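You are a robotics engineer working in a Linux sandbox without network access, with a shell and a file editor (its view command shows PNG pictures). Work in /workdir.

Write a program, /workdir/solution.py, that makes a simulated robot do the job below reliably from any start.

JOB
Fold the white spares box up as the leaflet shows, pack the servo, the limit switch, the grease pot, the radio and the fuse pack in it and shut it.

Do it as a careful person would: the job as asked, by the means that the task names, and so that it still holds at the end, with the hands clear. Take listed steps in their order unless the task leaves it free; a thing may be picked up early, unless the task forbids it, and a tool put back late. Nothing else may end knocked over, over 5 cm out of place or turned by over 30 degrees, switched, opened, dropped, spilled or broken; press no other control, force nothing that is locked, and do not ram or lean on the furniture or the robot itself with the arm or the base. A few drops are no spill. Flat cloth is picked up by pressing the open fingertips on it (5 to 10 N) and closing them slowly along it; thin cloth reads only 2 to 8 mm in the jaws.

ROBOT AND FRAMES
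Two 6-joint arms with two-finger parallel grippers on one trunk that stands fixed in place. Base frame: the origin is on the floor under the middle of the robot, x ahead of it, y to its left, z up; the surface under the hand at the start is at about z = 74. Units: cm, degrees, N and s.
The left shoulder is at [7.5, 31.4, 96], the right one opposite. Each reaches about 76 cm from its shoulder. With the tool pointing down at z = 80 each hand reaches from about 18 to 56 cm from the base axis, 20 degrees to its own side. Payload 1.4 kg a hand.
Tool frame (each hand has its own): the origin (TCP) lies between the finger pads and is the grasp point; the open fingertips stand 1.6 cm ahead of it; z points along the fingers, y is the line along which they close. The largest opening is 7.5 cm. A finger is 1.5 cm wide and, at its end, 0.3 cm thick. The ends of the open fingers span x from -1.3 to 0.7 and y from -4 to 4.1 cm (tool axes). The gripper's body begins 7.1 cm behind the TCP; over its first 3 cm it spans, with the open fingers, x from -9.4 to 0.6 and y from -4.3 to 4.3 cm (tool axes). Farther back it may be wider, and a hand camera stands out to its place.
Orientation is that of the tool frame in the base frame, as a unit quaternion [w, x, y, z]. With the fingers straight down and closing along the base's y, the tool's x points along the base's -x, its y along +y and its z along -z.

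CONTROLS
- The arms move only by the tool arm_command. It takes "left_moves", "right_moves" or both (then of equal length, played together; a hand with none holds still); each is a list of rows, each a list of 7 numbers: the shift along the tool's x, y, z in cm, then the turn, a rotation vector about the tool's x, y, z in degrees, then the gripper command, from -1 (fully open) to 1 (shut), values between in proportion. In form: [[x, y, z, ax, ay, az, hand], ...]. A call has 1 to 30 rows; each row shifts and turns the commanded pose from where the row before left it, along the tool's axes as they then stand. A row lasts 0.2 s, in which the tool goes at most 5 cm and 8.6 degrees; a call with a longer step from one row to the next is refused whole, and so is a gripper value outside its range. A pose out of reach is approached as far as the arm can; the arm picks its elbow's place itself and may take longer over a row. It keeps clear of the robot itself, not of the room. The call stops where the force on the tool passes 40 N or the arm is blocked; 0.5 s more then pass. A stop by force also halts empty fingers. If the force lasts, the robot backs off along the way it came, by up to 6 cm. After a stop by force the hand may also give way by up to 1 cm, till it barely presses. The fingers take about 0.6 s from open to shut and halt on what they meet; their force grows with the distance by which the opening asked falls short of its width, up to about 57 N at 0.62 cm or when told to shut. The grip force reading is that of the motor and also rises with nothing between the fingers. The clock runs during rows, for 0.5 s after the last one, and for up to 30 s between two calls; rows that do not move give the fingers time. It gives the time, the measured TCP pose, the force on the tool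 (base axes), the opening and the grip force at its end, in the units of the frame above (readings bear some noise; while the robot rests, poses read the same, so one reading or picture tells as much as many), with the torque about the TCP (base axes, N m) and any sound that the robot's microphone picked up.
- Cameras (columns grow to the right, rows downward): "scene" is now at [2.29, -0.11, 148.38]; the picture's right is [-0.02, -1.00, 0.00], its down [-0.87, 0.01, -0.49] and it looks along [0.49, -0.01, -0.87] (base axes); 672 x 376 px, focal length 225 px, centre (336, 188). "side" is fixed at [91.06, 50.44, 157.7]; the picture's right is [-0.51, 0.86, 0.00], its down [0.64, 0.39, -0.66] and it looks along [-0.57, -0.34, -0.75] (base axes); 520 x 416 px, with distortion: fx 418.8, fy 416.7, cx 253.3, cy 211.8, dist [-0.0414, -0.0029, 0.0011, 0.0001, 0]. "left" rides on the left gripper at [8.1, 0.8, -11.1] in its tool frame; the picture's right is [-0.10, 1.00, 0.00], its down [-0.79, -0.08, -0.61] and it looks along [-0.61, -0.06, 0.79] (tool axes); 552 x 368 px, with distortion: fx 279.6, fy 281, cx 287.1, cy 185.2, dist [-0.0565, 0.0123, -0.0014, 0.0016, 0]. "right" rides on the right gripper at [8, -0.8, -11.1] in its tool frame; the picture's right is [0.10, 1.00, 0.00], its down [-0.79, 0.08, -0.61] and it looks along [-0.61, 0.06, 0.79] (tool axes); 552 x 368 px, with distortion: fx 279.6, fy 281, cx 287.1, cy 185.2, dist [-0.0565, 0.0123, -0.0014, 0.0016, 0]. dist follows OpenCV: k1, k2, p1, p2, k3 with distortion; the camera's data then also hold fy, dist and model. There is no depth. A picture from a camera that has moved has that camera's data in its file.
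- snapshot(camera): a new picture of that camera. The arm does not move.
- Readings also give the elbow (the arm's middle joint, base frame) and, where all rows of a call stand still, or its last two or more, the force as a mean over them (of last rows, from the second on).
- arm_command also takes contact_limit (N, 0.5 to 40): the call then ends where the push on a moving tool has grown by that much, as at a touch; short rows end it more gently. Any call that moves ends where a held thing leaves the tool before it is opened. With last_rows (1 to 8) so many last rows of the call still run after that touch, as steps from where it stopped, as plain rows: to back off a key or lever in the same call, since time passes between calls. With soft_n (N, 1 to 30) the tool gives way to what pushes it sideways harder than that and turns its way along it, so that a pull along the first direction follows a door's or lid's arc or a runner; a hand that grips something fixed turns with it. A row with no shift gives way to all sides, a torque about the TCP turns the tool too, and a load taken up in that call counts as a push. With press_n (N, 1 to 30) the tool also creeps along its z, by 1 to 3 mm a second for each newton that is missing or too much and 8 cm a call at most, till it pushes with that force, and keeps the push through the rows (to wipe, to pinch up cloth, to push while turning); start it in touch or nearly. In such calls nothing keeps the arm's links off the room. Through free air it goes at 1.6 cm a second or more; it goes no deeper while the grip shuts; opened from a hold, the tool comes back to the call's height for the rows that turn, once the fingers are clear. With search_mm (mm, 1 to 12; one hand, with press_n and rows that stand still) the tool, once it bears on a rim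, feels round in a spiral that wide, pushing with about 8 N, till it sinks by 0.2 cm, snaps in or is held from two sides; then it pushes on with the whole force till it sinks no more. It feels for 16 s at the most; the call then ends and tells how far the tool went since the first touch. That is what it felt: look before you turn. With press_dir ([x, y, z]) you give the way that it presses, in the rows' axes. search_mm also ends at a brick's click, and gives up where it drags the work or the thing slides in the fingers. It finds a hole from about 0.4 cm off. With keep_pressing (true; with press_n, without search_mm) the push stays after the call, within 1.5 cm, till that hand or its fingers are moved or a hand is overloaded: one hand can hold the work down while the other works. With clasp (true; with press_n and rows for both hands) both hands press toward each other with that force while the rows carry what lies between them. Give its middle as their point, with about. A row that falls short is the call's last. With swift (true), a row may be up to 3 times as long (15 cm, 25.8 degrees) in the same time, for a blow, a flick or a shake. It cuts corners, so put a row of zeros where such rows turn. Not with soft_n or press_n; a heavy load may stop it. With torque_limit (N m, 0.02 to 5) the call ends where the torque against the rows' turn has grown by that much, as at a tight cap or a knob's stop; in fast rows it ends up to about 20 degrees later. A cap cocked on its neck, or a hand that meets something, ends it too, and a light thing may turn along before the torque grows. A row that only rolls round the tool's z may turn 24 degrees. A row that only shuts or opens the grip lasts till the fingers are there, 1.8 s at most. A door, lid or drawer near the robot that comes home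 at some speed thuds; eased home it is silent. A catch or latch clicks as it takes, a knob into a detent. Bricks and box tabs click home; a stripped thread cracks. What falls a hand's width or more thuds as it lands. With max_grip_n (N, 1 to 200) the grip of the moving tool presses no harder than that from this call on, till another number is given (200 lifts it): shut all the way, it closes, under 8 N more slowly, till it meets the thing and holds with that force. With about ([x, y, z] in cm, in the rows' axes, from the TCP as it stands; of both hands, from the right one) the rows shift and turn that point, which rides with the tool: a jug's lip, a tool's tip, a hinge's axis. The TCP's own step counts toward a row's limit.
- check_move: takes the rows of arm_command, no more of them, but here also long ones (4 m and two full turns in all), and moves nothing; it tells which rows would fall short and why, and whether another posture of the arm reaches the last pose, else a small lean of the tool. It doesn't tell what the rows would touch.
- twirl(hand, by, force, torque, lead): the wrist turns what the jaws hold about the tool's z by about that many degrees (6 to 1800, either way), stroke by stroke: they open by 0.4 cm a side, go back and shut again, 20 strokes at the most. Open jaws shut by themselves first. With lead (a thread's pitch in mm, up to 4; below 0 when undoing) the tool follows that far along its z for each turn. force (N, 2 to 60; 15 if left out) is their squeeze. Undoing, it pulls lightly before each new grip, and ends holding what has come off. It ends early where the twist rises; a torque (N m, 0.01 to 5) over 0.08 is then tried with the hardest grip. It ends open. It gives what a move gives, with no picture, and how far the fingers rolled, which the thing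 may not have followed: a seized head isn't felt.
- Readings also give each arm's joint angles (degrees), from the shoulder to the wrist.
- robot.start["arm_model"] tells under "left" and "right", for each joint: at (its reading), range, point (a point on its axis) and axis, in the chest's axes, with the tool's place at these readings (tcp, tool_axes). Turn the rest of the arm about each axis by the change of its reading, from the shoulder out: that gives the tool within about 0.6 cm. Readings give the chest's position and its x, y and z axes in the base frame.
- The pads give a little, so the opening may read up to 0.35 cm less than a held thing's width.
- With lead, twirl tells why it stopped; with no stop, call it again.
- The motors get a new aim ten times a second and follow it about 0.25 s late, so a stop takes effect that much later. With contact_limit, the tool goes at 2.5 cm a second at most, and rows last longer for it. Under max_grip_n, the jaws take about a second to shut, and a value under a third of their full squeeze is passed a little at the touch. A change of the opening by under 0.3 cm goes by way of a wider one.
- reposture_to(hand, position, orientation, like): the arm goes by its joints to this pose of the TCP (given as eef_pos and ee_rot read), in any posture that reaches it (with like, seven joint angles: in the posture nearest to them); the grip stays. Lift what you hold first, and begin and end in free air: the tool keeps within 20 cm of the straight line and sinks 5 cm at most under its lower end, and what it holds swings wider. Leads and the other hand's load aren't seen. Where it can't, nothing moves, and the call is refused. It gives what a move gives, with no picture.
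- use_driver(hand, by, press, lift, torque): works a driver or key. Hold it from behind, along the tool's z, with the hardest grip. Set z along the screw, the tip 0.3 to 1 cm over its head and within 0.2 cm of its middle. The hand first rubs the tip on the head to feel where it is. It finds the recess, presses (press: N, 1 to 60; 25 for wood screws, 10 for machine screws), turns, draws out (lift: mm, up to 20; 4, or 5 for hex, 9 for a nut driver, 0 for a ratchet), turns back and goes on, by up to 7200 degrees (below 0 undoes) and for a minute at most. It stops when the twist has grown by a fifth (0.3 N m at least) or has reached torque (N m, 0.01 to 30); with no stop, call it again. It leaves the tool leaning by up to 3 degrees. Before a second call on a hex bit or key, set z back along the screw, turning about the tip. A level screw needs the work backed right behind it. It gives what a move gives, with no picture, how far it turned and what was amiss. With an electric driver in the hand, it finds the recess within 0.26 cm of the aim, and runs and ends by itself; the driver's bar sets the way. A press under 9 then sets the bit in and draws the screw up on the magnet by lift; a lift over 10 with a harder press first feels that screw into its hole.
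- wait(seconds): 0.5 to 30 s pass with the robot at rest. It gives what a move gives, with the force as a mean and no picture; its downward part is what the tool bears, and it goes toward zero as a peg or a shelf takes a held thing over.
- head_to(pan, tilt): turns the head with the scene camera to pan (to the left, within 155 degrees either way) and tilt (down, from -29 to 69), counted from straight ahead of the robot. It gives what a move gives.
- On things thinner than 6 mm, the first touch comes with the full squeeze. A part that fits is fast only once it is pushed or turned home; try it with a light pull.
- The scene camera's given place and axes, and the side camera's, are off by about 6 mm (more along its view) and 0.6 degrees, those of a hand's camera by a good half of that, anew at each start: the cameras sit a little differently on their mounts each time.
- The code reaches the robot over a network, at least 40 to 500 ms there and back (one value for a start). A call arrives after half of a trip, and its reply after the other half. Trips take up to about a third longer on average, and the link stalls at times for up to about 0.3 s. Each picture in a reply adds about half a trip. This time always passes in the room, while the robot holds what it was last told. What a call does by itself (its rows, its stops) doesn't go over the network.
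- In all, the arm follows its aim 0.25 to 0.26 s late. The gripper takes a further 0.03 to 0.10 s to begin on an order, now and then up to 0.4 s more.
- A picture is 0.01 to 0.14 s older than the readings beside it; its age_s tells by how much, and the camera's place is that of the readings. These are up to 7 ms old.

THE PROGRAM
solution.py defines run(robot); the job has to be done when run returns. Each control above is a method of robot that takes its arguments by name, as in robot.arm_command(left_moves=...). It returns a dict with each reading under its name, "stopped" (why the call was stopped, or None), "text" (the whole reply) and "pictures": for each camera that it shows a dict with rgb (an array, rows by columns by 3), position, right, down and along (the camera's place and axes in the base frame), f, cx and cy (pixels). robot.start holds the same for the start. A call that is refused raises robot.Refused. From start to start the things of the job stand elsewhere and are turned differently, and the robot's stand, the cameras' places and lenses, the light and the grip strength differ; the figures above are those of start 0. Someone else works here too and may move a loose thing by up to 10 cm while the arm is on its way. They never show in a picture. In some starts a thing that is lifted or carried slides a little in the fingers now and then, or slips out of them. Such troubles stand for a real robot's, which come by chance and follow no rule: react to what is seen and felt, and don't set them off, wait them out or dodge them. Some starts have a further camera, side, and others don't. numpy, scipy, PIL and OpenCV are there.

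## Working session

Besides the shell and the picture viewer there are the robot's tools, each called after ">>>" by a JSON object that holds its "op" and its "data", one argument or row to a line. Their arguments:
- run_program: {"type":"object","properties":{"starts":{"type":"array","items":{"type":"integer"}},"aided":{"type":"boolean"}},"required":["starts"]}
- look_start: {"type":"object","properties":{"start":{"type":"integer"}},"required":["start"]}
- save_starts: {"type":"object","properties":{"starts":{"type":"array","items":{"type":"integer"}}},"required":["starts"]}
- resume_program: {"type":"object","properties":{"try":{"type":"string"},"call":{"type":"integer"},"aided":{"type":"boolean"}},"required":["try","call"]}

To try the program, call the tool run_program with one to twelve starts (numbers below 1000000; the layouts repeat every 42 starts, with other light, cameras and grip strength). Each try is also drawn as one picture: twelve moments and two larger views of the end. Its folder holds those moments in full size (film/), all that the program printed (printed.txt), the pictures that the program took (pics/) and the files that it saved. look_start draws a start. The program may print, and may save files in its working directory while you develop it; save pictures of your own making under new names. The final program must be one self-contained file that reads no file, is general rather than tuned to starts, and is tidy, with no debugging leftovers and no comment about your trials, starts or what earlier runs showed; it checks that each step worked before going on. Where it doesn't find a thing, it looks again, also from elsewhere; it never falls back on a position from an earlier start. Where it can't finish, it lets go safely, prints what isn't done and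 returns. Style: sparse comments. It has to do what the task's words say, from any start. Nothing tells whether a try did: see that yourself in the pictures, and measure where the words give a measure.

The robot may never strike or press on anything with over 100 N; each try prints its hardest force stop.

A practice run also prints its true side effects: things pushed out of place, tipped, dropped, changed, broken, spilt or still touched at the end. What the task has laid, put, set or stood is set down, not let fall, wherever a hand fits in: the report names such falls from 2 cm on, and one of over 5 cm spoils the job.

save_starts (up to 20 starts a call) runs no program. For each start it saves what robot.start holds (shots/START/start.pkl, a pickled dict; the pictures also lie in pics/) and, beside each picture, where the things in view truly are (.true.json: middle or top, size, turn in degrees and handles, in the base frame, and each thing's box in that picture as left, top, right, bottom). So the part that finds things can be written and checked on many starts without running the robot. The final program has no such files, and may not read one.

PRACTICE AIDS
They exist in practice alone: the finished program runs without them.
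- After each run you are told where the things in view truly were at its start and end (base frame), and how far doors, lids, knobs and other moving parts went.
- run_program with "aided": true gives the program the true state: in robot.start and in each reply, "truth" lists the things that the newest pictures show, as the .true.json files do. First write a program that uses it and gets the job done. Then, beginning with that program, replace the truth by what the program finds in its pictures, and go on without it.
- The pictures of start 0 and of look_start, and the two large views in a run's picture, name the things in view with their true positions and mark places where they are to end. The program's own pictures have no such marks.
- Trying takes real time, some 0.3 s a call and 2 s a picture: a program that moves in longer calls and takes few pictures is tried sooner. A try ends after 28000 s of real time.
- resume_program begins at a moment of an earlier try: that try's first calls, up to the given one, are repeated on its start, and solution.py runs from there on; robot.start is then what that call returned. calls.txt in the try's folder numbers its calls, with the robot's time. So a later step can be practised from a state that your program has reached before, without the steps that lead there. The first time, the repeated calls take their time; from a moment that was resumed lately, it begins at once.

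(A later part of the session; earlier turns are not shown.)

```bash
cd /workdir; ./sm 076
```

```text
start2: |1| [45]s-: l-12→7 l-12→21 >(42.8,-5.5,1) r-12→33 r-12→66 l24→73 r-12→71 l24→77 [200]s+: r→4 r→12 r→19 r→24 r→20 r-12→30 r-12→59 r-12→71 r-12→73 |2| [353]be-R→91 [373]fe-R→83 [395]fe+R→83 >(41.8,-2.8,8) [426]be+L→86 |3| [445]roll: r12→4 r12→20 [492]lift front→30,71 >(40.7,-4.5,-14) [530]tuck MOVED 566 box [42.0, -2.7, 74.2] [43.3, -2.2, 76.3] !566FORCE MOVED 568 box [43.4, -2.1, 76.1] [44.1, -0.2, 74.1]→23/12,31/48 >(41.4,-3.6,-20) [604]lift front→29,65 [627]lift front→35,65 [650]tuck→51,69 [676]tuck ♪click, click [722]seat |4| [737]w-: l-12→0 l24→0 >(41.7,-3.5,-1) l→16 l→29 l→68 l-12 !846FORCE→69 l→90 [875]w+: l→-2 l→0 l12→0 l-12→-2 l12→2 l12→2 l-12→23/16 l-12→34 l-12→77 l-12→100 [1056]flap: l→25 l→70 |5| [1093]grasp servoR (0, np.True_) m1.22 m1.47 [1115]grasp limit switchR (24, np.True_) m1.14 m0.79 [1136]grasp grease potR (24, np.True_) m1.17 m1.15 [1158]grasp radioL (0, np.True_) m1.23 m1.34 [1179]grasp fuse packL (24, np.True_) m1.48→(sh0.68) m1.28 |6| [1203]seat [1214]hoist→3,8 [1228]seat [1238]raise_back !1254reach !1256reach !1258reach STOP a hand did not get where it was sent !1263reach !1268reach !1271reach !1274reach STOP2 a hand did not get where it was sent
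start4: |1| [45]s-: l→8 r24→31 r24→67 >(43.6,11.0,-19) r24→78 [136]s+: l-12 !149FORCE→0 r24→0 l24→0 >(41.8,11.1,-19) l→16 l→28 l !247FORCE→39 l !258FORCE→35 l→65 l→77 |2| [299]be-L→91 >(42.1,10.7,-20) [332]be+L→84 >(41.9,10.6,-25) >(40.4,10.6,-23) [375]fe+R→82 >(48.7,10.1,13) [407]fe-R→82 |3| >(44.9,7.5,25) [436]roll: r24→16 [460]lift front→29,72 [486]lift front→38,71 >(41.1,4.7,-24) [521]tuck MOVED 605 box [42.5, 5.0, 74.2] [42.6, 5.3, 77.1] MOVED 609 box [42.0, 4.8, 77.4] [39.9, 3.2, 74.1]→32,86(sh0.63) [610]tuck ♪click, click [660]seat |4| [677]w+: l→15 l→35 l !737FORCE→79 l→97 [761]w-: l→1 l→9 l-12→37 l-12 !822FORCE→36 l24→56 >(40.8,3.0,3) l→88 l→95 [901]flap: l→10 l→69 |5| [937]grasp servoR (0, np.True_) m1.49 m0.51 [956]grasp servoR (0, np.True_) m1.36 m1.47 [975]grasp limit switchR (24, np.True_) m1.26 m0.94 [995]grasp grease potL (33, np.True_) m1.28 m1.34 [1017]grasp radioL (0, np.True_) m1.47 m1.19 [1039]grasp fuse packL (50, np.True_) m0.82 m0.77 [1056]grasp fuse packL (33, np.True_) m1.23 m1.55 |6| [1077]seat [1089]hoist→4,10/-1 [1102]seat [1113]raise_back !1129reach !1131reach !1133reach STOP a hand did not get where it was sent !1138reach !1143reach !1146reach !1149reach STOP2 a hand did not get where it was sent
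start5: |1| [45]s+: r→8 r→25 r→40 r→77 [117]s-: r→9 r→10 r12→39 r12→74 |2| [192]be-L→91 [210]fe+R→80 >(33.7,-5.6,-12) [241]be+L→79 [259]be+L→86 >(35.6,-4.9,-1) [291]fe-R→83 |3| [311]roll: r12→6 r12→15 [359]lift front→21,74 [383]lift front→37,73 [405]tuck ♪click, click [450]seat |4| [465]w+: l→28 l→39 l→80 l→98 [539]w-: l→14 l→19 l→22 l→28 l→53 l-12→89 >(36.5,-5.4,-8) l→96 [682]flap: l12→22 l12→62 |5| [716]grasp servoR (0, np.True_) m1.22 m1.51 [738]grasp limit switchR (0, False) m1.31→(sh0.69) m1.33 [758]grasp grease potR (0, np.True_) m1.57 m1.40 [778]grasp radioL (0, np.True_) m1.26→(sh0.67) m1.39 [802]grasp fuse packL (0, False) m1.53 [804]grasp fuse packL (0, False) m1.51→(sh0.64)→(sh0.63) m1.30 |6| [824]seat [835]hoist→17,-8 [850]seat [861]raise_back !877reach !879reach !881reach STOP a hand did not get where it was sent !886reach !891reach !894reach !897reach STOP2 a hand did not get where it was sent
start6: |1| [45]s-: r→15 r-12→34 r-12→66 >(45.0,-4.5,-5) r24→74 r24→75 [151]s+: r→0 r-12→16 r-12→30 r24→45 r24→77 |2| [241]be-L→92 [263]fe-R→83 [280]fe+R→81 >(42.5,0.3,-1) [312]be+L→90 |3| [333]roll: r12→3 r12→11 r24→30 [399]lift front→45,55 >(41.5,-1.7,-17) >(40.1,-1.2,-16) [444]tuck→61,63 [477]tuck ♪click, click [518]seat |4| [533]w+: l→21 l→59 l !591FORCE→97 [594]w-: l→15 l-12→40 l-12→75 >(41.5,-1.3,4)→(sh0.67) l→94 [687]flap: l→21 l→72 |5| [723]grasp servoR (0, np.True_) m1.39 m1.51 [745]grasp limit switchR (0, False) m1.39→(sh0.68) m1.36 [767]grasp grease potR (0, np.True_) m1.57 m1.45 [793]grasp radioL (50, np.True_) m0.85 m0.82 [808]grasp radioL (41, np.True_) m0.91 m1.37 [832]grasp fuse packL (0, np.True_) m1.58→(sh0.68)→(sh0.68) m1.48 |6| [852]seat [863]hoist→9,2 [877]seat [888]raise_back !904reach !906reach !908reach STOP a hand did not get where it was sent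 !913reach !918reach !921reach !924reach STOP2 a hand did not get where it was sent
start9: |1| [45]s+: l12→13 l12→25 l12→40 l12→77 [117]s-: l→12 l12→25 l12→37 l12→70 l12→74 l12→74 |2| [235]be+L→77 [259]be+L MOVED 274 box [47.6, 6.8, 74.3] [50.4, 7.7, 74.5]→77 [279]fe-R→83 >(49.1,8.5,33) [313]be-R→92 [332]be+L→86 >(39.3,6.2,12) [364]fe+R→82 |3| [382]roll: r12→7 r24→26 [430]lift front→40,70 >(41.6,0.7,-21) [465]tuck ♪click, click [514]seat |4| [529]w-: l→12 >(41.8,0.7,3) l→28 l→51 l→84 l-12→95 [639]w+: l→2 l !673FORCE→16 l→30 l→75 l→104/97 [734]flap: l→18/24 l→32 l→70 |5| [785]grasp servoR (12, np.True_) m1.44 m1.34 [808]grasp limit switchR (50, False) m1.12 m1.13 [823]grasp limit switchR (33, False) m1.22 m0.49 [845]grasp grease potR (0, True) m1.66 m1.52 [868]grasp radioL (0, np.True_) m1.39→(sh0.66)→(sh0.68) m1.37 [890]grasp fuse packL (24, False) m1.53→(sh0.62)→(sh0.65) m1.35 |6| [911]seat [922]hoist→9,0 [935]seat [946]raise_back !962reach !964reach !966reach STOP a hand did not get where it was sent !971reach !976reach !979reach !982reach STOP2 a hand did not get where it was sent
start12: |1| [45]s+: r-12→5 >(47.1,-10.1,-4) r-12→20 r-12→25 r-12→51 r-12→75 [142]s-: r !156FORCE→11 r-12→18 r-12→21 r-12→31 r-12→55 >(46.1,-12.3,-7) r-12→69 r-12→75 |2| [283]be-R→91 [301]fe-R→82 [321]fe+R→81 >(42.7,-15.3,23) [353]be+R→86 |3| [373]roll: r12→4/10 r12→23 [423]lift front→42,66 >(37.5,-16.5,5) [458]tuck ♪click, click [511]seat |4| [526]w+: l→10 l→42 l→91 [580]w-: l→26/19 l→26 l12→35 l12 !640FORCE→33 l24 !650FORCE→32 r24→55 r24→93 [698]flap: l→15 l→24(sh0.69) l12→57(sh0.69) |5| [753]grasp servoR (0, np.True_) m1.19 m1.46 [775]grasp limit switchR (0, False) m1.31 m1.31 [795]grasp grease potR (0, np.True_) m1.54 m1.38 [818]grasp radioL (24, np.True_) m1.20→(sh0.67) m1.45 [839]grasp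 fuse packL (41, np.True_) m1.35 [842]grasp fuse packL (33, False) m1.19→(sh0.68) m1.43 |6| [865]seat [877]hoist→11,0 [891]seat [901]raise_back→35,8 |7| [919]tuck_flap !920reach !922reach !924reach STOP a hand did not get where it was sent !929reach !931reach !933reach !935reach STOP2 a hand did not get where it was sent
start13: |1| [45]s+: l→17 l→46 l→77 [101]s-: l→0 l12→15 l12→44 l12→75 |2| [176]be+L→80 [196]be-R→90 [214]fe-R→82 >(38.0,1.4,15) [245]fe+R→81 |3| [265]roll: r12→6 r12→15 r24→31 [330]lift front→47,54 >(34.1,0.2,0) [366]tuck ♪click, click [407]seat |4| [422]w+: l→17/11 l→32 l→78 l→98 [493]w-: l→23 l→53 l→76 l !559FORCE→76 l→97 [587]flap: l→28 l→71 |5| [621]grasp servoR (24, np.True_) m1.06 m1.34 [647]grasp limit switchR (0, False) m1.28 m1.36 [667]grasp grease potR (0, np.True_) m1.73→(sh0.68)→(sh0.69) m1.52 [688]grasp radioL (0, np.True_) m1.18 [691]grasp radioL (0, np.True_) m1.46→(sh0.67) m1.06 [712]grasp fuse packL (0, np.True_) m1.24 m1.25 |6| [734]seat [745]hoist→9,-4 [758]seat [768]hoist→6,4 [781]seat [791]raise_back !807reach !809reach !811reach STOP a hand did not get where it was sent !816reach !821reach !824reach !827reach STOP2 a hand did not get where it was sent
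start14: |1| [45]s+: l→11 l12→42 l12→76 [99]s-: l→19 l12→45 l12→75 |2| [159]be+L→83 [178]be-R→91 [200]fe-R→82 >(39.7,-2.4,21) [232]fe+R→82 |3| [253]roll: r12→7 r12→14 r24→33 [320]lift front→36,70 >(35.9,-3.5,-0) [355]tuck ♪click, click [398]seat |4| [413]w+: l→20/14 l→40 l→77 l !474FORCE→76 l→94 [501]w-: l→21 l→39 l→84 l→93 [578]flap: l→24 l→69 |5| [613]grasp servoR (0, np.True_) m1.32 m1.52 [635]grasp limit switchR (0, False) m1.26→(sh0.69)→(sh0.69) m1.34 [655]grasp grease potR (24, np.True_) m1.06 m1.12 [675]grasp radioL (0, np.True_) m1.34→(sh0.68)→(sh0.68) m1.29 [696]grasp fuse packL (24, False) m1.35→(sh0.64)→(sh0.67) m1.21 [718]grasp fuse packR (12, np.True_) m1.38 MOVED 725 servo [32.1, -8.9, 75.3] [30.9, -6.5, 75.3] MOVED 725 box [37.1, -5.2, 74.1] [36.1, -2.9, 74.1] MOVED 726 servo [30.9, -6.5, 75.3] [23.1, -8.7, 75.3] MOVED 726 limit switch [39.1, -9.2, 75.2] [31.1, -11.6, 75.2] MOVED 726 grease pot [37.3, -2.6, 75.5] [29.6, -4.9, 75.5] MOVED 726 radio [35.1, 3.2, 75.3] [27.5, 0.9, 75.3] MOVED 726 box [36.1, -2.9, 74.1] [28.4, -5.2, 74.1] m1.41 |6| >(33.9,-7.6,-11) [743]seat [754]hoist→11,0 [771]seat [781]raise_back !797reach !799reach !801reach STOP a hand did not get where it was sent !806reach !811reach !814reach !817reach STOP2 a hand did not get where it was sent
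start15: |1| [45]s-: l24→18 l24→38 l24→68 >(50.9,5.5,17) l24→77 >(44.7,8.0,22) [149]s+: l→20 l12→33 l→69 l→79 |2| [220]be+L→78 [239]be+L→86 [258]be-R→91 [276]fe-R→82 >(40.9,7.8,-15) [309]fe+R→80 |3| [325]roll: l12→13 l24→18 >(41.1,-1.2,-18) [379]lift front→27,64 [403]lift front→37,64 [427]tuck→48,80 [469]tuck ♪click, click [521]seat |4| [536]w-: l→17 >(41.6,-0.6,-0)→(sh0.68) l→35 l→72 l→93 [625]w+: l→1 l→21 l→33 l !687FORCE→33 l-12→80 l-12→100 [734]flap: l→23 l→70 |5| [770]grasp servoR (0, np.True_) m0.96 [774]grasp servoR (0, np.True_) m1.17 MOVED 782 grease pot [38.7, -22.7, 76.2] [41.3, -22.1, 75.2]→(sh0.69) m1.54 [796]grasp limit switchR (0, False) m1.39 m1.32 [817]grasp grease potR (0, np.True_) m1.58 [819]grasp grease potR (0, True) m1.65 m1.38 [839]grasp radioL (0, np.True_) m1.38 m1.46 [861]grasp fuse packL (24, np.True_) m1.28 m1.32 |6| [882]seat [893]hoist→5,5 [909]seat [920]raise_back !936reach !938reach !940reach STOP a hand did not get where it was sent !945reach !950reach !953reach !956reach STOP2 a hand did not get where it was sent
start16: |1| [45]s+: r→22/16 r→16 r-12→16/24 r12→32 r12→40 r12→70 r12→71 r→71 [184]s-: r→0 r→3 r→3 r12→0 r-12→4 r-12→4 r-12→7 r-12→15 r24→31 r24→36 r24→67 >(45.1,-13.1,-8) r24→71 |2| [415]be-R→91 [435]fe-R→82 [458]fe+R→75 >(44.5,-17.2,25) [492]be+R→88 |3| [514]roll: r12→0 r24→14 r24→26 [568]lift front→31/37,74 >(36.4,-18.9,18)→(sh0.68) [606]tuck→47,71 [652]tuck→47/54,79/70 [685]tuck→50,75 [718]tuck→50,75 [750]tuck→49,77/70 [781]tuck→51,75 [806]tuck→51,75 [830]tuck→51,75 [857]tuck→51,76/70 [884]tuck ♪click, click [935]seat |4| [951]w+: l→0 r→4 r→20/13 r→34 r→76 r→97(sh0.67) [1068]flap: l-12→3 >(39.9,-19.8,9) l→24 r12→88/73(sh0.62) [1139]w-: l→29/23 l12→85/48 l12→19/13 l24→39/33 l24→90/73 |5| [1237]grasp servoR (0, np.True_) m1.32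 m1.50 [1258]grasp limit switchR (0, False) m1.29 m1.27 [1280]grasp grease potR (24, np.True_) m1.14 m1.40 [1318]grasp radioL (33, np.True_) m1.14→(sh0.69)→(sh0.63) m1.47 [1340]grasp fuse packR (33, np.True_) m0.85 [1344]grasp fuse packR (41, np.True_) m0.74→(sh0.68) m1.18 |6| >(39.5,-16.7,7)→(sh0.69) [1378]seat [1387]hoist→7,6 [1401]seat [1410]raise_back !1426reach→36,11(sh0.62) |7| [1431]tuck_flap !1432reach !1434reach !1436reach STOP a hand did not get where it was sent !1441reach !1443reach !1445reach !1447reach STOP2 a hand did not get where it was sent
start33: |1| [45]s+: l→7 l !75FORCE→13 l-12→31 l-12 !102FORCE→31 >(44.2,18.3,-180) l→64 l→74 [155]s-: l→16 l→30 l→39 l→78 |2| [228]be+L→91 [246]fe-L→72 [268]fe+L→83 >(42.8,23.0,179) [299]be-L MOVED 313 box [43.6, 23.5, 74.2] [49.0, 24.5, 74.4] MOVED 315 box [49.1, 24.5, 74.3] [45.9, 24.7, 74.2]→74 [320]be-L→92 |3| [341]roll: l12→19 [364]lift front→35,69 >(39.7,21.4,-172) [399]tuck→44,63 [445]tuck ♪click, click [486]seat |4| [500]w+: r12→31 l24→76 l24 !550FORCE→76 >(41.7,18.4,176) r12→97 [591]w-: r→18 r12→38 r→81 r→97 [669]flap: r→19 l12→71 |5| [706]grasp servoR (24, np.True_) m1.15→(sh0.69) m1.49 [732]grasp limit switchR (41, False) m0.92 m0.69 [757]grasp grease potR (41, np.True_) m0.92→(sh0.64)→(sh0.66) m1.20 [781]grasp radioL (41, np.True_) m1.27 m1.51 [806]grasp fuse packL (41, False) m0.87 m1.47 |6| >(42.2,13.4,172) [836]seat [846]hoist→15,-6 [861]seat [871]raise_back→36,4 |7| [891]tuck_flap !931reach !934reach !937reach STOP a hand did not get where it was sent !942reach !944reach !947reach !950reach !953reach STOP2 a hand did not get where it was sent
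start39: |1| [45]s+: r24→0 >(40.3,8.9,-18) l→3 l→8 l→29 l→61 l→74 [177]s-: l→10 r24→33 r24→68 r24→79 |2| [258]be-L→91 >(41.8,7.8,-21) [287]fe+R→80 [307]be+L→84 >(43.1,7.7,11) [342]fe-R→81 |3| [361]roll: r24→16 [385]lift front→26,67 [408]lift front→36,67 >(40.7,4.9,-20) [442]tuck ♪click, click [485]seat |4| [500]w+: l→-2 l-12→-2 l12→-2 l12→0 l24→0 >(41.6,5.7,-12) l→-2 l24→-2 >(43.8,5.3,-7) l-12 !650FORCE !651FORCE→-4 l→0 l→3 l→27 l→9 >(46.3,5.7,-2) l→7 >(48.1,5.8,1) l→6 >(46.6,6.1,-1) l→6 l→7 STOP the wing+ did not fold up
```

```bash
cd /workdir; for s in 6 12 33; do grep '!!' runs/076_start$s/log.txt | grep reach | head -3 | cut -c1-220; done; awk '$1>=896 && $1<=912' runs/076_start6/trace.txt | cut -c1-170; awk '$1>=914 && $1<=924' runs/076_start12/trace.txt | cut -c1-170;  awk '$1>=926 && $1<=936' runs/076_start33/trace.txt | cut -c1-170
```

```text
   !! 904 None left hand out of reach, approached as far as the arm can: row 7 (row 7: joint 4 at its end (1 is at the shoulder); short by 0.6 cm and 0.0 degrees)
   !! 906 None left hand out of reach, approached as far as the arm can: row 2 (row 2: joint 4 at its end (1 is at the shoulder); short by 1.2 cm and 0.0 degrees)
   !! 908 None left hand out of reach, approached as far as the arm can: row 1 (row 1: joint 4 at its end (1 is at the shoulder); short by 1.2 cm and 0.0 degrees)
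   !! 920 None right hand out of reach, approached as far as the arm can: row 12 (row 12: joint 4 at its end (1 is at the shoulder); short by 1.2 cm and 4.0 degrees)
   !! 922 None right hand out of reach, approached as far as the arm can: row 3 (row 3: joint 4 at its end (1 is at the shoulder); short by 1.2 cm and 0.0 degrees)
   !! 924 None right hand out of reach, approached as far as the arm can: row 1 (row 1: joint 4 at its end (1 is at the shoulder); short by 0.9 cm and 0.0 degrees)
   !! 931 None left hand out of reach, approached as far as the arm can: row 4 (row 4: joint 4 at its end (1 is at the shoulder); short by 1.0 cm and 0.0 degrees)
   !! 934 None left hand out of reach, approached as far as the arm can: row 2 (row 2: joint 4 at its end (1 is at the shoulder); short by 2.8 cm and 0.0 degrees)
   !! 937 None left hand out of reach, approached as far as the arm can: row 1 (row 1: joint 4 at its end (1 is at the shoulder); short by 0.9 cm and 0.0 degrees)
896 push<raise_back        88,0?,36,71,96,97 |l p-0.0,19.0,15.26 e-0.0,0.5,-0.6 w0.01 g41 F4,2,-2 |r p-0.3,-9.1,4.77 e-0.3,-0.2,0.0 w0.00 g41 F3,1,18 
897 push<raise_back        88,0?,40,71,96,97 |l p-0.2,15.3,16.52 e-0.2,0.3,-0.6 w0.01 g41 F-0,1,-4 |r p-0.3,-9.1,4.77 e-0.3,-0.2,0.0 w0.00 g41 F2,-0,18 
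898 push<raise_back        88,0?,40,71,96,97 |l p-0.4,11.6,17.12 e-0.4,0.3,-0.3 w0.01 g41 F-2,3,-1 |r p-0.4,-9.1,4.77 e-0.4,-0.2,0.0 w0.00 g41 F2,0,18 
899 push<raise_back        88,0?,43,71,96,97 |l p-0.4,8.0,16.99 e-0.4,0.2,-0.1 w0.01 g41 F-8,4,0 |r p-0.4,-9.1,4.77 e-0.4,-0.2,0.0 w0.00 g41 F2,1,18 
900 push<raise_back        88,0?,44,71,96,97 |l p-0.3,6.8,16.57 e-0.3,0.2,-0.1 w0.01 g42 F-7,4,0 |r p-0.4,-9.1,4.77 e-0.4,-0.2,0.0 w0.00 g41 F2,-0,18 
901 raise_back<h           88,0?,44,71,96,97 |l p-0.2,6.8,16.55 e-0.2,0.2,-0.1 w0.01 g41 F-5,3,1 |r p-0.4,-9.1,4.77 e-0.4,-0.2,0.0 w0.00 g41 F1,0,18 
902 back_off<raise_back    88,0?,21,71,96,97 |l p0.1,25.6,11.08 e0.1,0.3,0.1 w0.01 g41 F-2,-1,2 |r p-0.4,-9.1,4.77 e-0.4,-0.2,0.0 w0.00 g41 F2,1,18 
903 back_off<raise_back    88,0?,21,71,96?,97? |l p0.6,30.4,11.05 e0.6,0.1,0.0 w0.01 g40 F-8,-3,2 |r p-0.4,-9.1,4.77 e-0.4,-0.2,0.0 w0.00 g41 F1,-1,18 
904 travel<park            88,0?,21?,71,96?,97? |l p-9.7,30.9,26.39 e4.4,-19.7,3.4 w0.01 g41 F0,0,-3 |r p-0.4,-9.1,4.77 e-0.4,-0.2,0.0 w0.00 g41 F1,-1,19 
905 pin_aim<travel         88,0?,21?,71,96?,97? |l p-9.8,30.8,26.46 e-0.2,-0.0,0.1 w0.01 g41 F-2,-1,-1 |r p-0.4,-9.1,4.77 e-0.4,-0.2,0.0 w0.00 g41 F2,1,17 
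906 travel<park            88,0?,21?,71,96?,97? |l p-12.9,30.9,26.45 e1.2,-19.7,3.4 w7.49 g0 F5,2,2 |r p-0.4,-9.1,4.77 e-0.4,-0.2,0.0 w0.00 g41 F1,0,18 
907 pin_aim<travel         88,0?,21?,71,96?,97? |l p-13.0,30.9,26.42 e-0.0,-0.0,-0.0 w7.49 g0 F1,-1,1 |r p-0.4,-9.1,4.77 e-0.4,-0.2,0.0 w0.00 g41 F1,0,18 
908 travel<park            88,0?,21?,71,96?,97? |l p-13.8,30.9,26.37 e0.2,-19.7,3.4 w7.49 g0 F5,2,2 |r p-0.4,-9.1,4.77 e-0.4,-0.2,0.0 w0.00 g41 F1,-1,18 
912 give_up<<module>       88,0?,21?,71,96?,97? |l p-13.9,30.9,26.37 e-0.0,0.1,-0.0 w7.49 g0 F5,2,1 |r p-0.4,-9.0,4.77 e-0.4,-0.2,0.0 w0.00 g41 F1,1,19 
914 back_off<raise_back    89,0?,5,55,91,90 |l p-0.0,25.4,11.19 e-0.0,0.1,0.1 w0.00 g43 F-1,-0,2 |r p-0.1,-8.8,4.77 e-0.1,0.0,-0.3 w0.00 g43 F2,0,19 
915 back_off<raise_back    89,0?,5,55,91?,90? |l p0.4,30.3,10.82 e0.4,0.0,-0.2 w0.00 g43 F7,-1,-1 |r p-0.1,-8.8,4.77 e-0.1,0.0,-0.3 w0.00 g44 F1,-0,20 
916 travel<park            89,0?,5?,55?,91?,90? |l p-14.0,66.2,23.05 e0.1,-0.2,0.0 w7.48 g0 F-4,-4,-2 |r p-0.1,-8.8,4.76 e-0.1,0.0,-0.3 w0.00 g44 F3,0,19 
917 lift_off<release       87,0?,5?,55?,91?,90? |r p0.4,-8.9,11.99 e0.4,-0.1,-0.6 w0.00 g43 F1,1,-3 
918 travel<park            87,0?,5?,55?,91?,90? |l p-14.0,66.2,23.07 e0.1,-0.2,0.1 w7.48 g0 F-3,-3,-2 |r p-16.9,-29.7,23.07 e-0.3,-0.1,0.1 w7.51 g0 F4,-4,3 
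920 travel<hover           87,0?,5?,55?,91?,90? |r p-11.6,-12.5,23.03 e-11.6,-0.9,15.0 w0.00 g44 F-1,1,2 
921 pin_aim<travel         87,0?,5?,55?,91?,90? |r p-11.6,-12.5,23.05 e0.0,0.0,0.0 w0.00 g44 F-1,1,1 
922 travel<hover           87,0?,5?,55?,91?,90 |r p-17.0,-11.6,23.08 e-17.0,-0.1,15.1 w0.00 g44 F5,-2,1 
923 pin_aim<travel         87,0?,5?,55?,91?,90 |l p-13.6,66.6,23.08 e0.1,-0.1,0.1 w7.48 g0 F-1,-2,-1 |r p-17.0,-11.6,23.06 e-0.0,0.0,-0.0 w0.00 g44 F0,0,0 
924 travel<hover           87,0?,5?,55?,91?,90 |r p-18.1,-11.4,23.03 e-18.1,0.2,15.0 w0.00 g44 F3,-2,0 
926 press<tuck_flap        87,88,92,87,94?,98? |l p-0.1,-6.5,5.01 e-0.1,0.0,-0.0 w0.03 g40 F5,3,2 
927 tuck_flap<h            87,88,93,87,94?,98? |l p-0.1,-6.6,4.95 e-0.1,-0.0,-0.1 w0.03 g40 F4,1,3 |r p-0.3,6.3,4.45 e-0.3,0.0,-0.2 w6.56 g0 F2,2,1 
928 tuck_flap<h            87,88,93,87,94?,98? |r p-0.4,8.6,9.80 e-0.4,-0.2,-0.8 w6.56 g0 F-6,-6,-2 
929 lift_off<tuck_flap     87,88,93,87,94?,98? |l p-0.5,-6.5,11.32 e-0.5,0.1,-0.2 w0.03 g40 F-1,-0,-3 |r p-0.2,8.8,9.81 e-0.2,-0.0,-0.8 w6.56 g0 F-5,-6,-0 
930 tuck_flap<h            87,88,93,87,94,98? |l p-0.6,-13.1,13.92 e-0.6,0.5,0.4 w0.03 g40 F8,4,-0 
931 travel<park            87,88,93,87,94?,98? |l p5.9,-12.8,21.00 e-15.4,19.1,-2.0 w0.03 g40 F-7,-2,-0 |r p0.9,10.0,21.17 e-7.1,-53.3,-1.8 w6.56 g0 F-1,-2,-1 
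932 pin_aim<travel         87,88,93,87,94?,98? |l p5.9,-12.8,20.96 e0.0,0.0,-0.0 w0.03 g40 F-2,0,1 |r p1.3,10.4,21.14 e0.4,0.4,-0.0 w6.56 g0 F-1,-0,-3 
933 pin_aim<travel         87,88,93,87,94?,98? |r p1.3,10.4,21.11 e-0.0,-0.0,-0.0 w6.56 g0 F-1,-1,0 
934 travel<park            87,88,93,87,94,98? |l p8.2,-12.3,22.27 e-13.1,19.5,-0.7 w7.50 g0 F-6,-3,0 |r p1.2,10.4,24.49 e-6.8,-52.8,1.5 w7.47 g0 F8,7,-4 
935 pin_aim<travel         87,88,93,87,94,98? |l p8.2,-12.3,22.24 e0.0,0.0,-0.0 w7.50 g0 F-1,1,-1 |r p1.5,10.7,24.50 e0.2,0.3,0.0 w7.47 g0 F9,8,-5 
936 pin_aim<travel         87,88,93,87,94,98? |r p1.5,10.7,24.54 e0.0,-0.0,0.0 w7.47 g0 F0,-0,-1 
```

```bash
cd /workdir; wc -l src/*.py exp/h.py exp/full.py; ls runs | tail -15
```

```text
   194 src/base.py
   106 src/bench.py
    81 src/calib.py
   411 src/folds.py
   223 src/items.py
   122 src/job.py
   158 src/lid.py
   115 src/model.py
   277 src/motion.py
    87 src/parts.py
   121 src/plan.py
    53 src/scene.py
   189 src/track.py
   115 exp/h.py
    49 exp/full.py
  2301 total
073_start7
074_start7
075_start7
076_start12
076_start13
076_start14
076_start15
076_start16
076_start2
076_start33
076_start39
076_start4
076_start5
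076_start6
076_start9
```

```bash
cd /workdir; cat src/motion.py
```

```text
TIP = vec(0.2, 0, 1.52)
OPEN = 7.5
STIFFNESS = vec(470, 620, 450, 60, 24, 21)  # of the joints, in N cm a degree


def hand_pieces(width):
    """The corners of the hand's convex pieces in the tool frame: two fingers, body, camera and wrist."""
    w = width / 2
    finger = [(0.6, w, 1.6), (-0.3, w + 0.3, 1.6), (0.6, w + 1, -1.4), (-3.2, w + 0.6, -1.4), (-8.5, w + 1.6, -5.5),
              (0.6, w + 1.6, -5.5), (0.6, w, -7), (-8.5, w, -7)]
    halves = [[(-9.4, 5.2, -7.1), (0.6, 5.2, -7.1), (-9.4, 5.2, -10), (0.6, 5.2, -10), (-8, 3, -14), (-0.8, 3, -14)],
              [(0.6, 1.5, -12), (6, 2.6, -9), (10.3, 2.6, -10), (9, 2.6, -14)],
              [(-8, 3, -14), (-0.8, 3, -14), (-8, 4, -27), (-0.8, 4, -27)]]
    mirror = vec(1, -1, 1)
    return [np.array(finger), finger * mirror] + [np.r_[half, half * mirror] for half in halves]


def hand_points(width):
    return np.concatenate(hand_pieces(width))


@functools.lru_cache(None)
def hand_cloud(width):
    """Points all over the hand, and which of them belong to the fingers."""
    clouds = []
    for corners in hand_pieces(width):
        P = np.concatenate([np.linspace(a, b, int(np.linalg.norm(b - a)) + 2) for a, b in itertools.combinations(corners, 2)])
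        P = np.r_[corners, P]
        clouds.append(np.r_[corners, P[np.unique(np.floor(P / 2), axis=0, return_index=True)[1]]])
    cloud = np.concatenate(clouds)
    return cloud, np.arange(len(cloud)) < len(clouds[0]) + len(clouds[1])


def spread(poses, points):
    """The points carried by each of an array of poses."""
    return points @ np.swapaxes(poses[..., :3, :3], -1, -2) + poses[..., None, :3, 3]


def hand_pose(frame, tip, side, roll=0.0, pitch=0.0, twist=0.0, at=TIP):
    """A tool pose in some frame: the jaws close along its x and the camera is toward side times its y.

    roll leans the hand's body toward -x and pitch leans it toward the camera; twist turns it all about the upright.
    """
    R = rot((0, 0, twist)) @ rot((0, -roll, 0)) @ rot((-side * pitch, 0, 0)) @ rot((0, 0, 90 * side)) @ rot((180, 0, 0))
    return frame @ pose(R, np.asarray(tip, float) - R @ at)


def reading(reply, hand):
    w, x, y, z = reply[hand + '_ee_rot']
    return pose(Rotation.from_quat([x, y, z, w]).as_matrix(), reply[hand + '_eef_pos'])


class Arm:
    """One arm. goal and now are true poses; aim and read are what the robot takes them for."""

    def __init__(self, hand, start):
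        self.hand = hand
        self.side = 1 if hand == 'left' else -1
        self.chain = Chain(start['arm_model'][hand], pose(np.array(start['chest axes']).T, start['chest position']))
        self.offsets = np.zeros(6)
        self.mount_error = np.eye(4)
        self.update(start)
        self.start_afresh()
        self.opening = OPEN
        self.busy = False

    def update(self, reply):
        self.read = reading(reply, self.hand)
        self.joints = reply[self.hand + '_joint angles']
        self.q = np.array(self.joints)[self.chain.used]
        self.width = reply[self.hand + '_width']
        self.squeeze = reply[self.hand + '_gripper_force']
        self.force = np.array(reply[self.hand + '_wrist_force'])

    def start_afresh(self):
        self.aim, self.goal, self.trim, self.load = self.read, self.now, np.zeros(3), np.zeros(2)
        self.unsure = True

    def correction(self, q, offsets):
        return self.chain.forward(q + offsets) @ inv(self.chain.forward(q))

    @property
    def now(self):
        return self.correction(self.q, self.offsets) @ self.read

    def command(self):
        """The aim that brings the hand to its goal while the two fingertips bear down with their load."""
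        q = self.chain.inverse(self.goal)[0]
        _, points, axes = self.chain.frames(q)
        tips = apply(self.goal, TIP + np.outer((-1, 1), (0, self.opening / 2, 0)))
        torque = sum((np.cross(tip - points, (0, 0, load)) * axes).sum(1) for tip, load in zip(tips, self.load))
        return shift(*self.trim) @ self.correction(q, -self.offsets - torque / STIFFNESS) @ self.goal

    def rows(self, track):
        rows = []
        for self.goal, self.opening, self.load in track:
            step = inv(self.aim) @ self.command()
            move, turn = step[:3, 3], unrot(step[:3, :3])
            move = move * min(1, 4.95 / (np.linalg.norm(move) + 1e-9))
            turn = turn * min(1, 8.55 / (np.linalg.norm(turn) + 1e-9))
            self.aim = self.aim @ pose(rot(turn), move)
            rows.append([float(x) for x in (*move, *turn, np.clip(1 - 2 * self.opening / OPEN, -1, 1))])
        return rows

    def balls(self):
        """Balls (x, y, z, radius) that fill the arm from shoulder to wrist."""
        joints = self.chain.frames(self.q + self.offsets)[1][1:5]
        return [(*p, 4.5) for a, b in zip(joints, joints[1:]) for p in np.linspace(a, b, 12)]

    def room(self, poses, width=OPEN):
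        """For each pose, the degrees left to the nearest limit; below 0 where the robot's own body is in the way."""
        q, room = self.chain.inverse(poses)
        room = np.minimum(room, self.chain.hi[3] - q[..., 3] + self.offsets[3])
        P = spread(poses, hand_points(width))
        trunk = np.maximum(P[..., 0] - 16.5, P[..., 2] - 93).min(-1)
        shoulder = (np.linalg.norm(P[..., :2] - self.chain.points[0, :2], axis=-1) - 11).min(-1)
        return np.minimum(room, 4 * np.minimum(trunk, shoulder))


class Rig:
    """Both arms and the cameras."""

    def __init__(self, robot):
        self.robot = robot
        self.arms = [Arm(h, robot.start) for h in HANDS]
        self.scene_error = np.eye(4)
        self.heard = ''

    def other(self, arm):
        return self.arms[self.arms[0] is arm]

    def take(self, reply):
        for arm in self.arms:
            arm.update(reply)
        self.heard += reply.get('heard') or ''
        return reply

    def play(self, tracks, carrying=False, **options):
        """Runs lists of (true pose, opening, load), one entry a row. Returns why it ended early, or None."""
        n = max(len(t) for t in tracks.values())
        tracks = {arm: t + [t[-1]] * (n - len(t)) for arm, t in tracks.items()}
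        first, repeats = 0, 2
        while first < n:
            moves = {arm.hand + '_moves': arm.rows(track[first:first + 30]) for arm, track in tracks.items()}
            reply = self.take(self.robot.arm_command(**moves, **options))
            trouble = reply['stopped']
            for arm in self.arms:
                short = [line for line in reply['text'].split('\n') if line.startswith(arm.hand + ' hand')]
                if reply['stopped'] or short and (np.array(apart(arm.aim, arm.read)) > (2, 5)).any():
                    arm.start_afresh()
                    trouble = trouble or short[0]
                arm.unsure |= bool(short)
            lost = re.search(r'row (\d+).*held thing left', trouble or '')
            if trouble and (carrying or not lost):
                return trouble
            repeats -= bool(lost)
            first += int(lost.group(1)) - (repeats >= 0) if lost else 30
        return None

    def track(self, arm, goals, speed, width=None, rest=0, load=None):
        """Rows through the goals at speed cm a second, the opening going evenly to each (pose, opening)."""
        rows, A, w = [], arm.goal, arm.opening if width is None else width
        for goal in goals:
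            B, w1 = goal if isinstance(goal, tuple) else (goal, w)
            cm, degrees = apart(A, B)
            n = max(1, int(np.ceil(max(5 * cm / speed, degrees / min(7.5, speed)) - 0.05)))
            rows += [(blend(A, B, i / n), w + (w1 - w) * i / n) for i in range(1, n + 1)]
            A, w = B, w1
        rows += [(A, w)] * rest
        loads = np.linspace(arm.load, arm.load if load is None else load, len(rows) + 1)[1:]
        return [(*row, share) for row, share in zip(rows, loads)]

    def go(self, arm, *goals, speed=10.0, width=None, rest=0, load=None, **options):
        return self.play({arm: self.track(arm, goals, speed, width, rest, load)}, **options)

    def jaws(self, arm, width, rest=3, **options):
        return self.go(arm, width=width, rest=rest, **options)

    def settle(self, arm, within=0.12):
        """Trims the aim till the hand stands where it was sent."""
        gain, last = 0.9, np.zeros(3)
        for _ in range(3):
            miss = apply(arm.goal, TIP) - apply(arm.now, TIP)
            if np.abs(miss).max() < within:
                break
            gain, last = gain * (0.45 if miss @ last < -0.4 * last @ last else 1), miss
            arm.trim = np.clip(arm.trim + gain * miss, -1.2, 1.2)
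            self.go(arm, rest=1)

    def press(self, arm, load, gap=0.0):
        """Lowers the hand by the gap that is left, and makes its two fingertips bear down with these forces."""
        stopped = gap and self.go(arm, shift(0, 0, -gap - 0.15) @ arm.goal, speed=2.5)
        deeper = 0.02 * (sum(load) - max(arm.load.sum(), arm.force[2]))
        stopped = stopped or self.go(arm, shift(0, 0, -deeper) @ arm.goal, load=np.array(load, float), rest=3)
        for _ in range(3):
            if stopped or abs(self.sinking(arm)) < 0.14:
                break
            stopped = self.go(arm, shift(0, 0, -self.sinking(arm)) @ arm.goal, speed=2.5)
        return stopped

    def sinking(self, arm):
        """How much deeper a hand has to go to bear down with its load."""
        return float(np.clip((arm.load.sum() - arm.force[2]) / 22, -0.3, 0.3))

    def route(self, arm, goal, height, width):
        """Rows up to where all of the hand is above height, over by the joints, and down to the goal."""
        def raised(T, extra=0.0):
            lift = max(0, TABLE + height + extra - apply(T, hand_points(OPEN))[:, 2].min())
            T = shift(0, 0, lift) @ T
            inward = unit(np.r_[arm.chain.points[0, :2] - T[:2, 3], 0])
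            for back in np.arange(0, 12, 0.5):
                if arm.chain.inverse(shift(*back * inward) @ T)[1] > 2.5:
                    break
            return shift(*back * inward) @ T

        for extra in (0, 2, 4, 7):
            A, B = raised(arm.goal, extra), raised(goal, extra)
            qa, qb = arm.chain.inverse(np.array([A, B]))[0]
            n = int(np.ceil(max(apart(A, B)[0] / 1.5, np.abs(qb - qa).max() / 3, 1)))
            way = [arm.chain.forward(qa + (qb - qa) * i / n) for i in range(1, n + 1)]
            if min(apply(T, hand_points(OPEN))[:, 2].min() for T in way) > TABLE + height - 1:
                break
        kept = [A]
        for T, after in zip(way, way[1:]):
            cm, degrees = apart(kept[-1], after)
            if cm > 4.2 or degrees > 7.5:
                kept.append(T)
        rows = self.track(arm, [A], 14)
        n = int(np.ceil(apart(B, goal)[0] / 2.2)) + 1
        way = kept[1:] + [blend(B, goal, 1 - (1 - i / n) ** 1.6) for i in range(n + 1)]
        return rows + [(T, arm.opening if width is None else width, np.zeros(2)) for T in way]

    def pin_aim(self, arm, goal=None):
        """Rows are steps from the commanded pose; after a stop this makes that pose known again, here or at a near goal."""
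        arm.start_afresh()
        if goal is not None:
            arm.goal = goal
            arm.aim = arm.command()
        x, y, z, w = map(float, Rotation.from_matrix(arm.aim[:3, :3]).as_quat())
        try:
            self.take(self.robot.reposture_to(hand=arm.hand, position=arm.aim[:3, 3].tolist(), orientation=[w, x, y, z],
                                              like=list(arm.joints)))
            arm.unsure = False
        except self.robot.Refused as e:
            print('REFUSED', e)
            arm.start_afresh()

    def travel(self, goals, height, width=None):
        """Takes each arm to its goal over everything that is lower than height."""
        for _ in range(3):
            for arm in goals:
                arm.trim = np.zeros(3)
                if arm.unsure:
                    self.pin_aim(arm)
            self.play({arm: self.route(arm, goal, height, width) for arm, goal in goals.items()})
            for arm, goal in goals.items():
                if arm.unsure and (np.array(apart(arm.now, goal)) < (5, 12)).all():
                    self.pin_aim(arm, goal)
            goals = {arm: goal for arm, goal in goals.items() if (np.array(apart(arm.now, goal)) > (1.8, 5)).any()}
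            if not goals:
                return
            for arm in goals:
                arm.start_afresh()
        raise Trouble('a hand did not get where it was sent')

    def picture(self, arm=None):
        """A picture from an arm's camera or else from the head's, with its pose corrected."""
        name = arm.hand if arm else 'scene'
        picture = Picture(self.robot.snapshot(camera=name)['pictures'][name])
        if arm:
            picture.T = arm.correction(arm.q, arm.offsets) @ picture.given @ arm.mount_error
        else:
            picture.T = picture.given @ self.scene_error
        picture.balls = [ball for other in self.arms if other is not arm for ball in other.balls()]
        return picture
```

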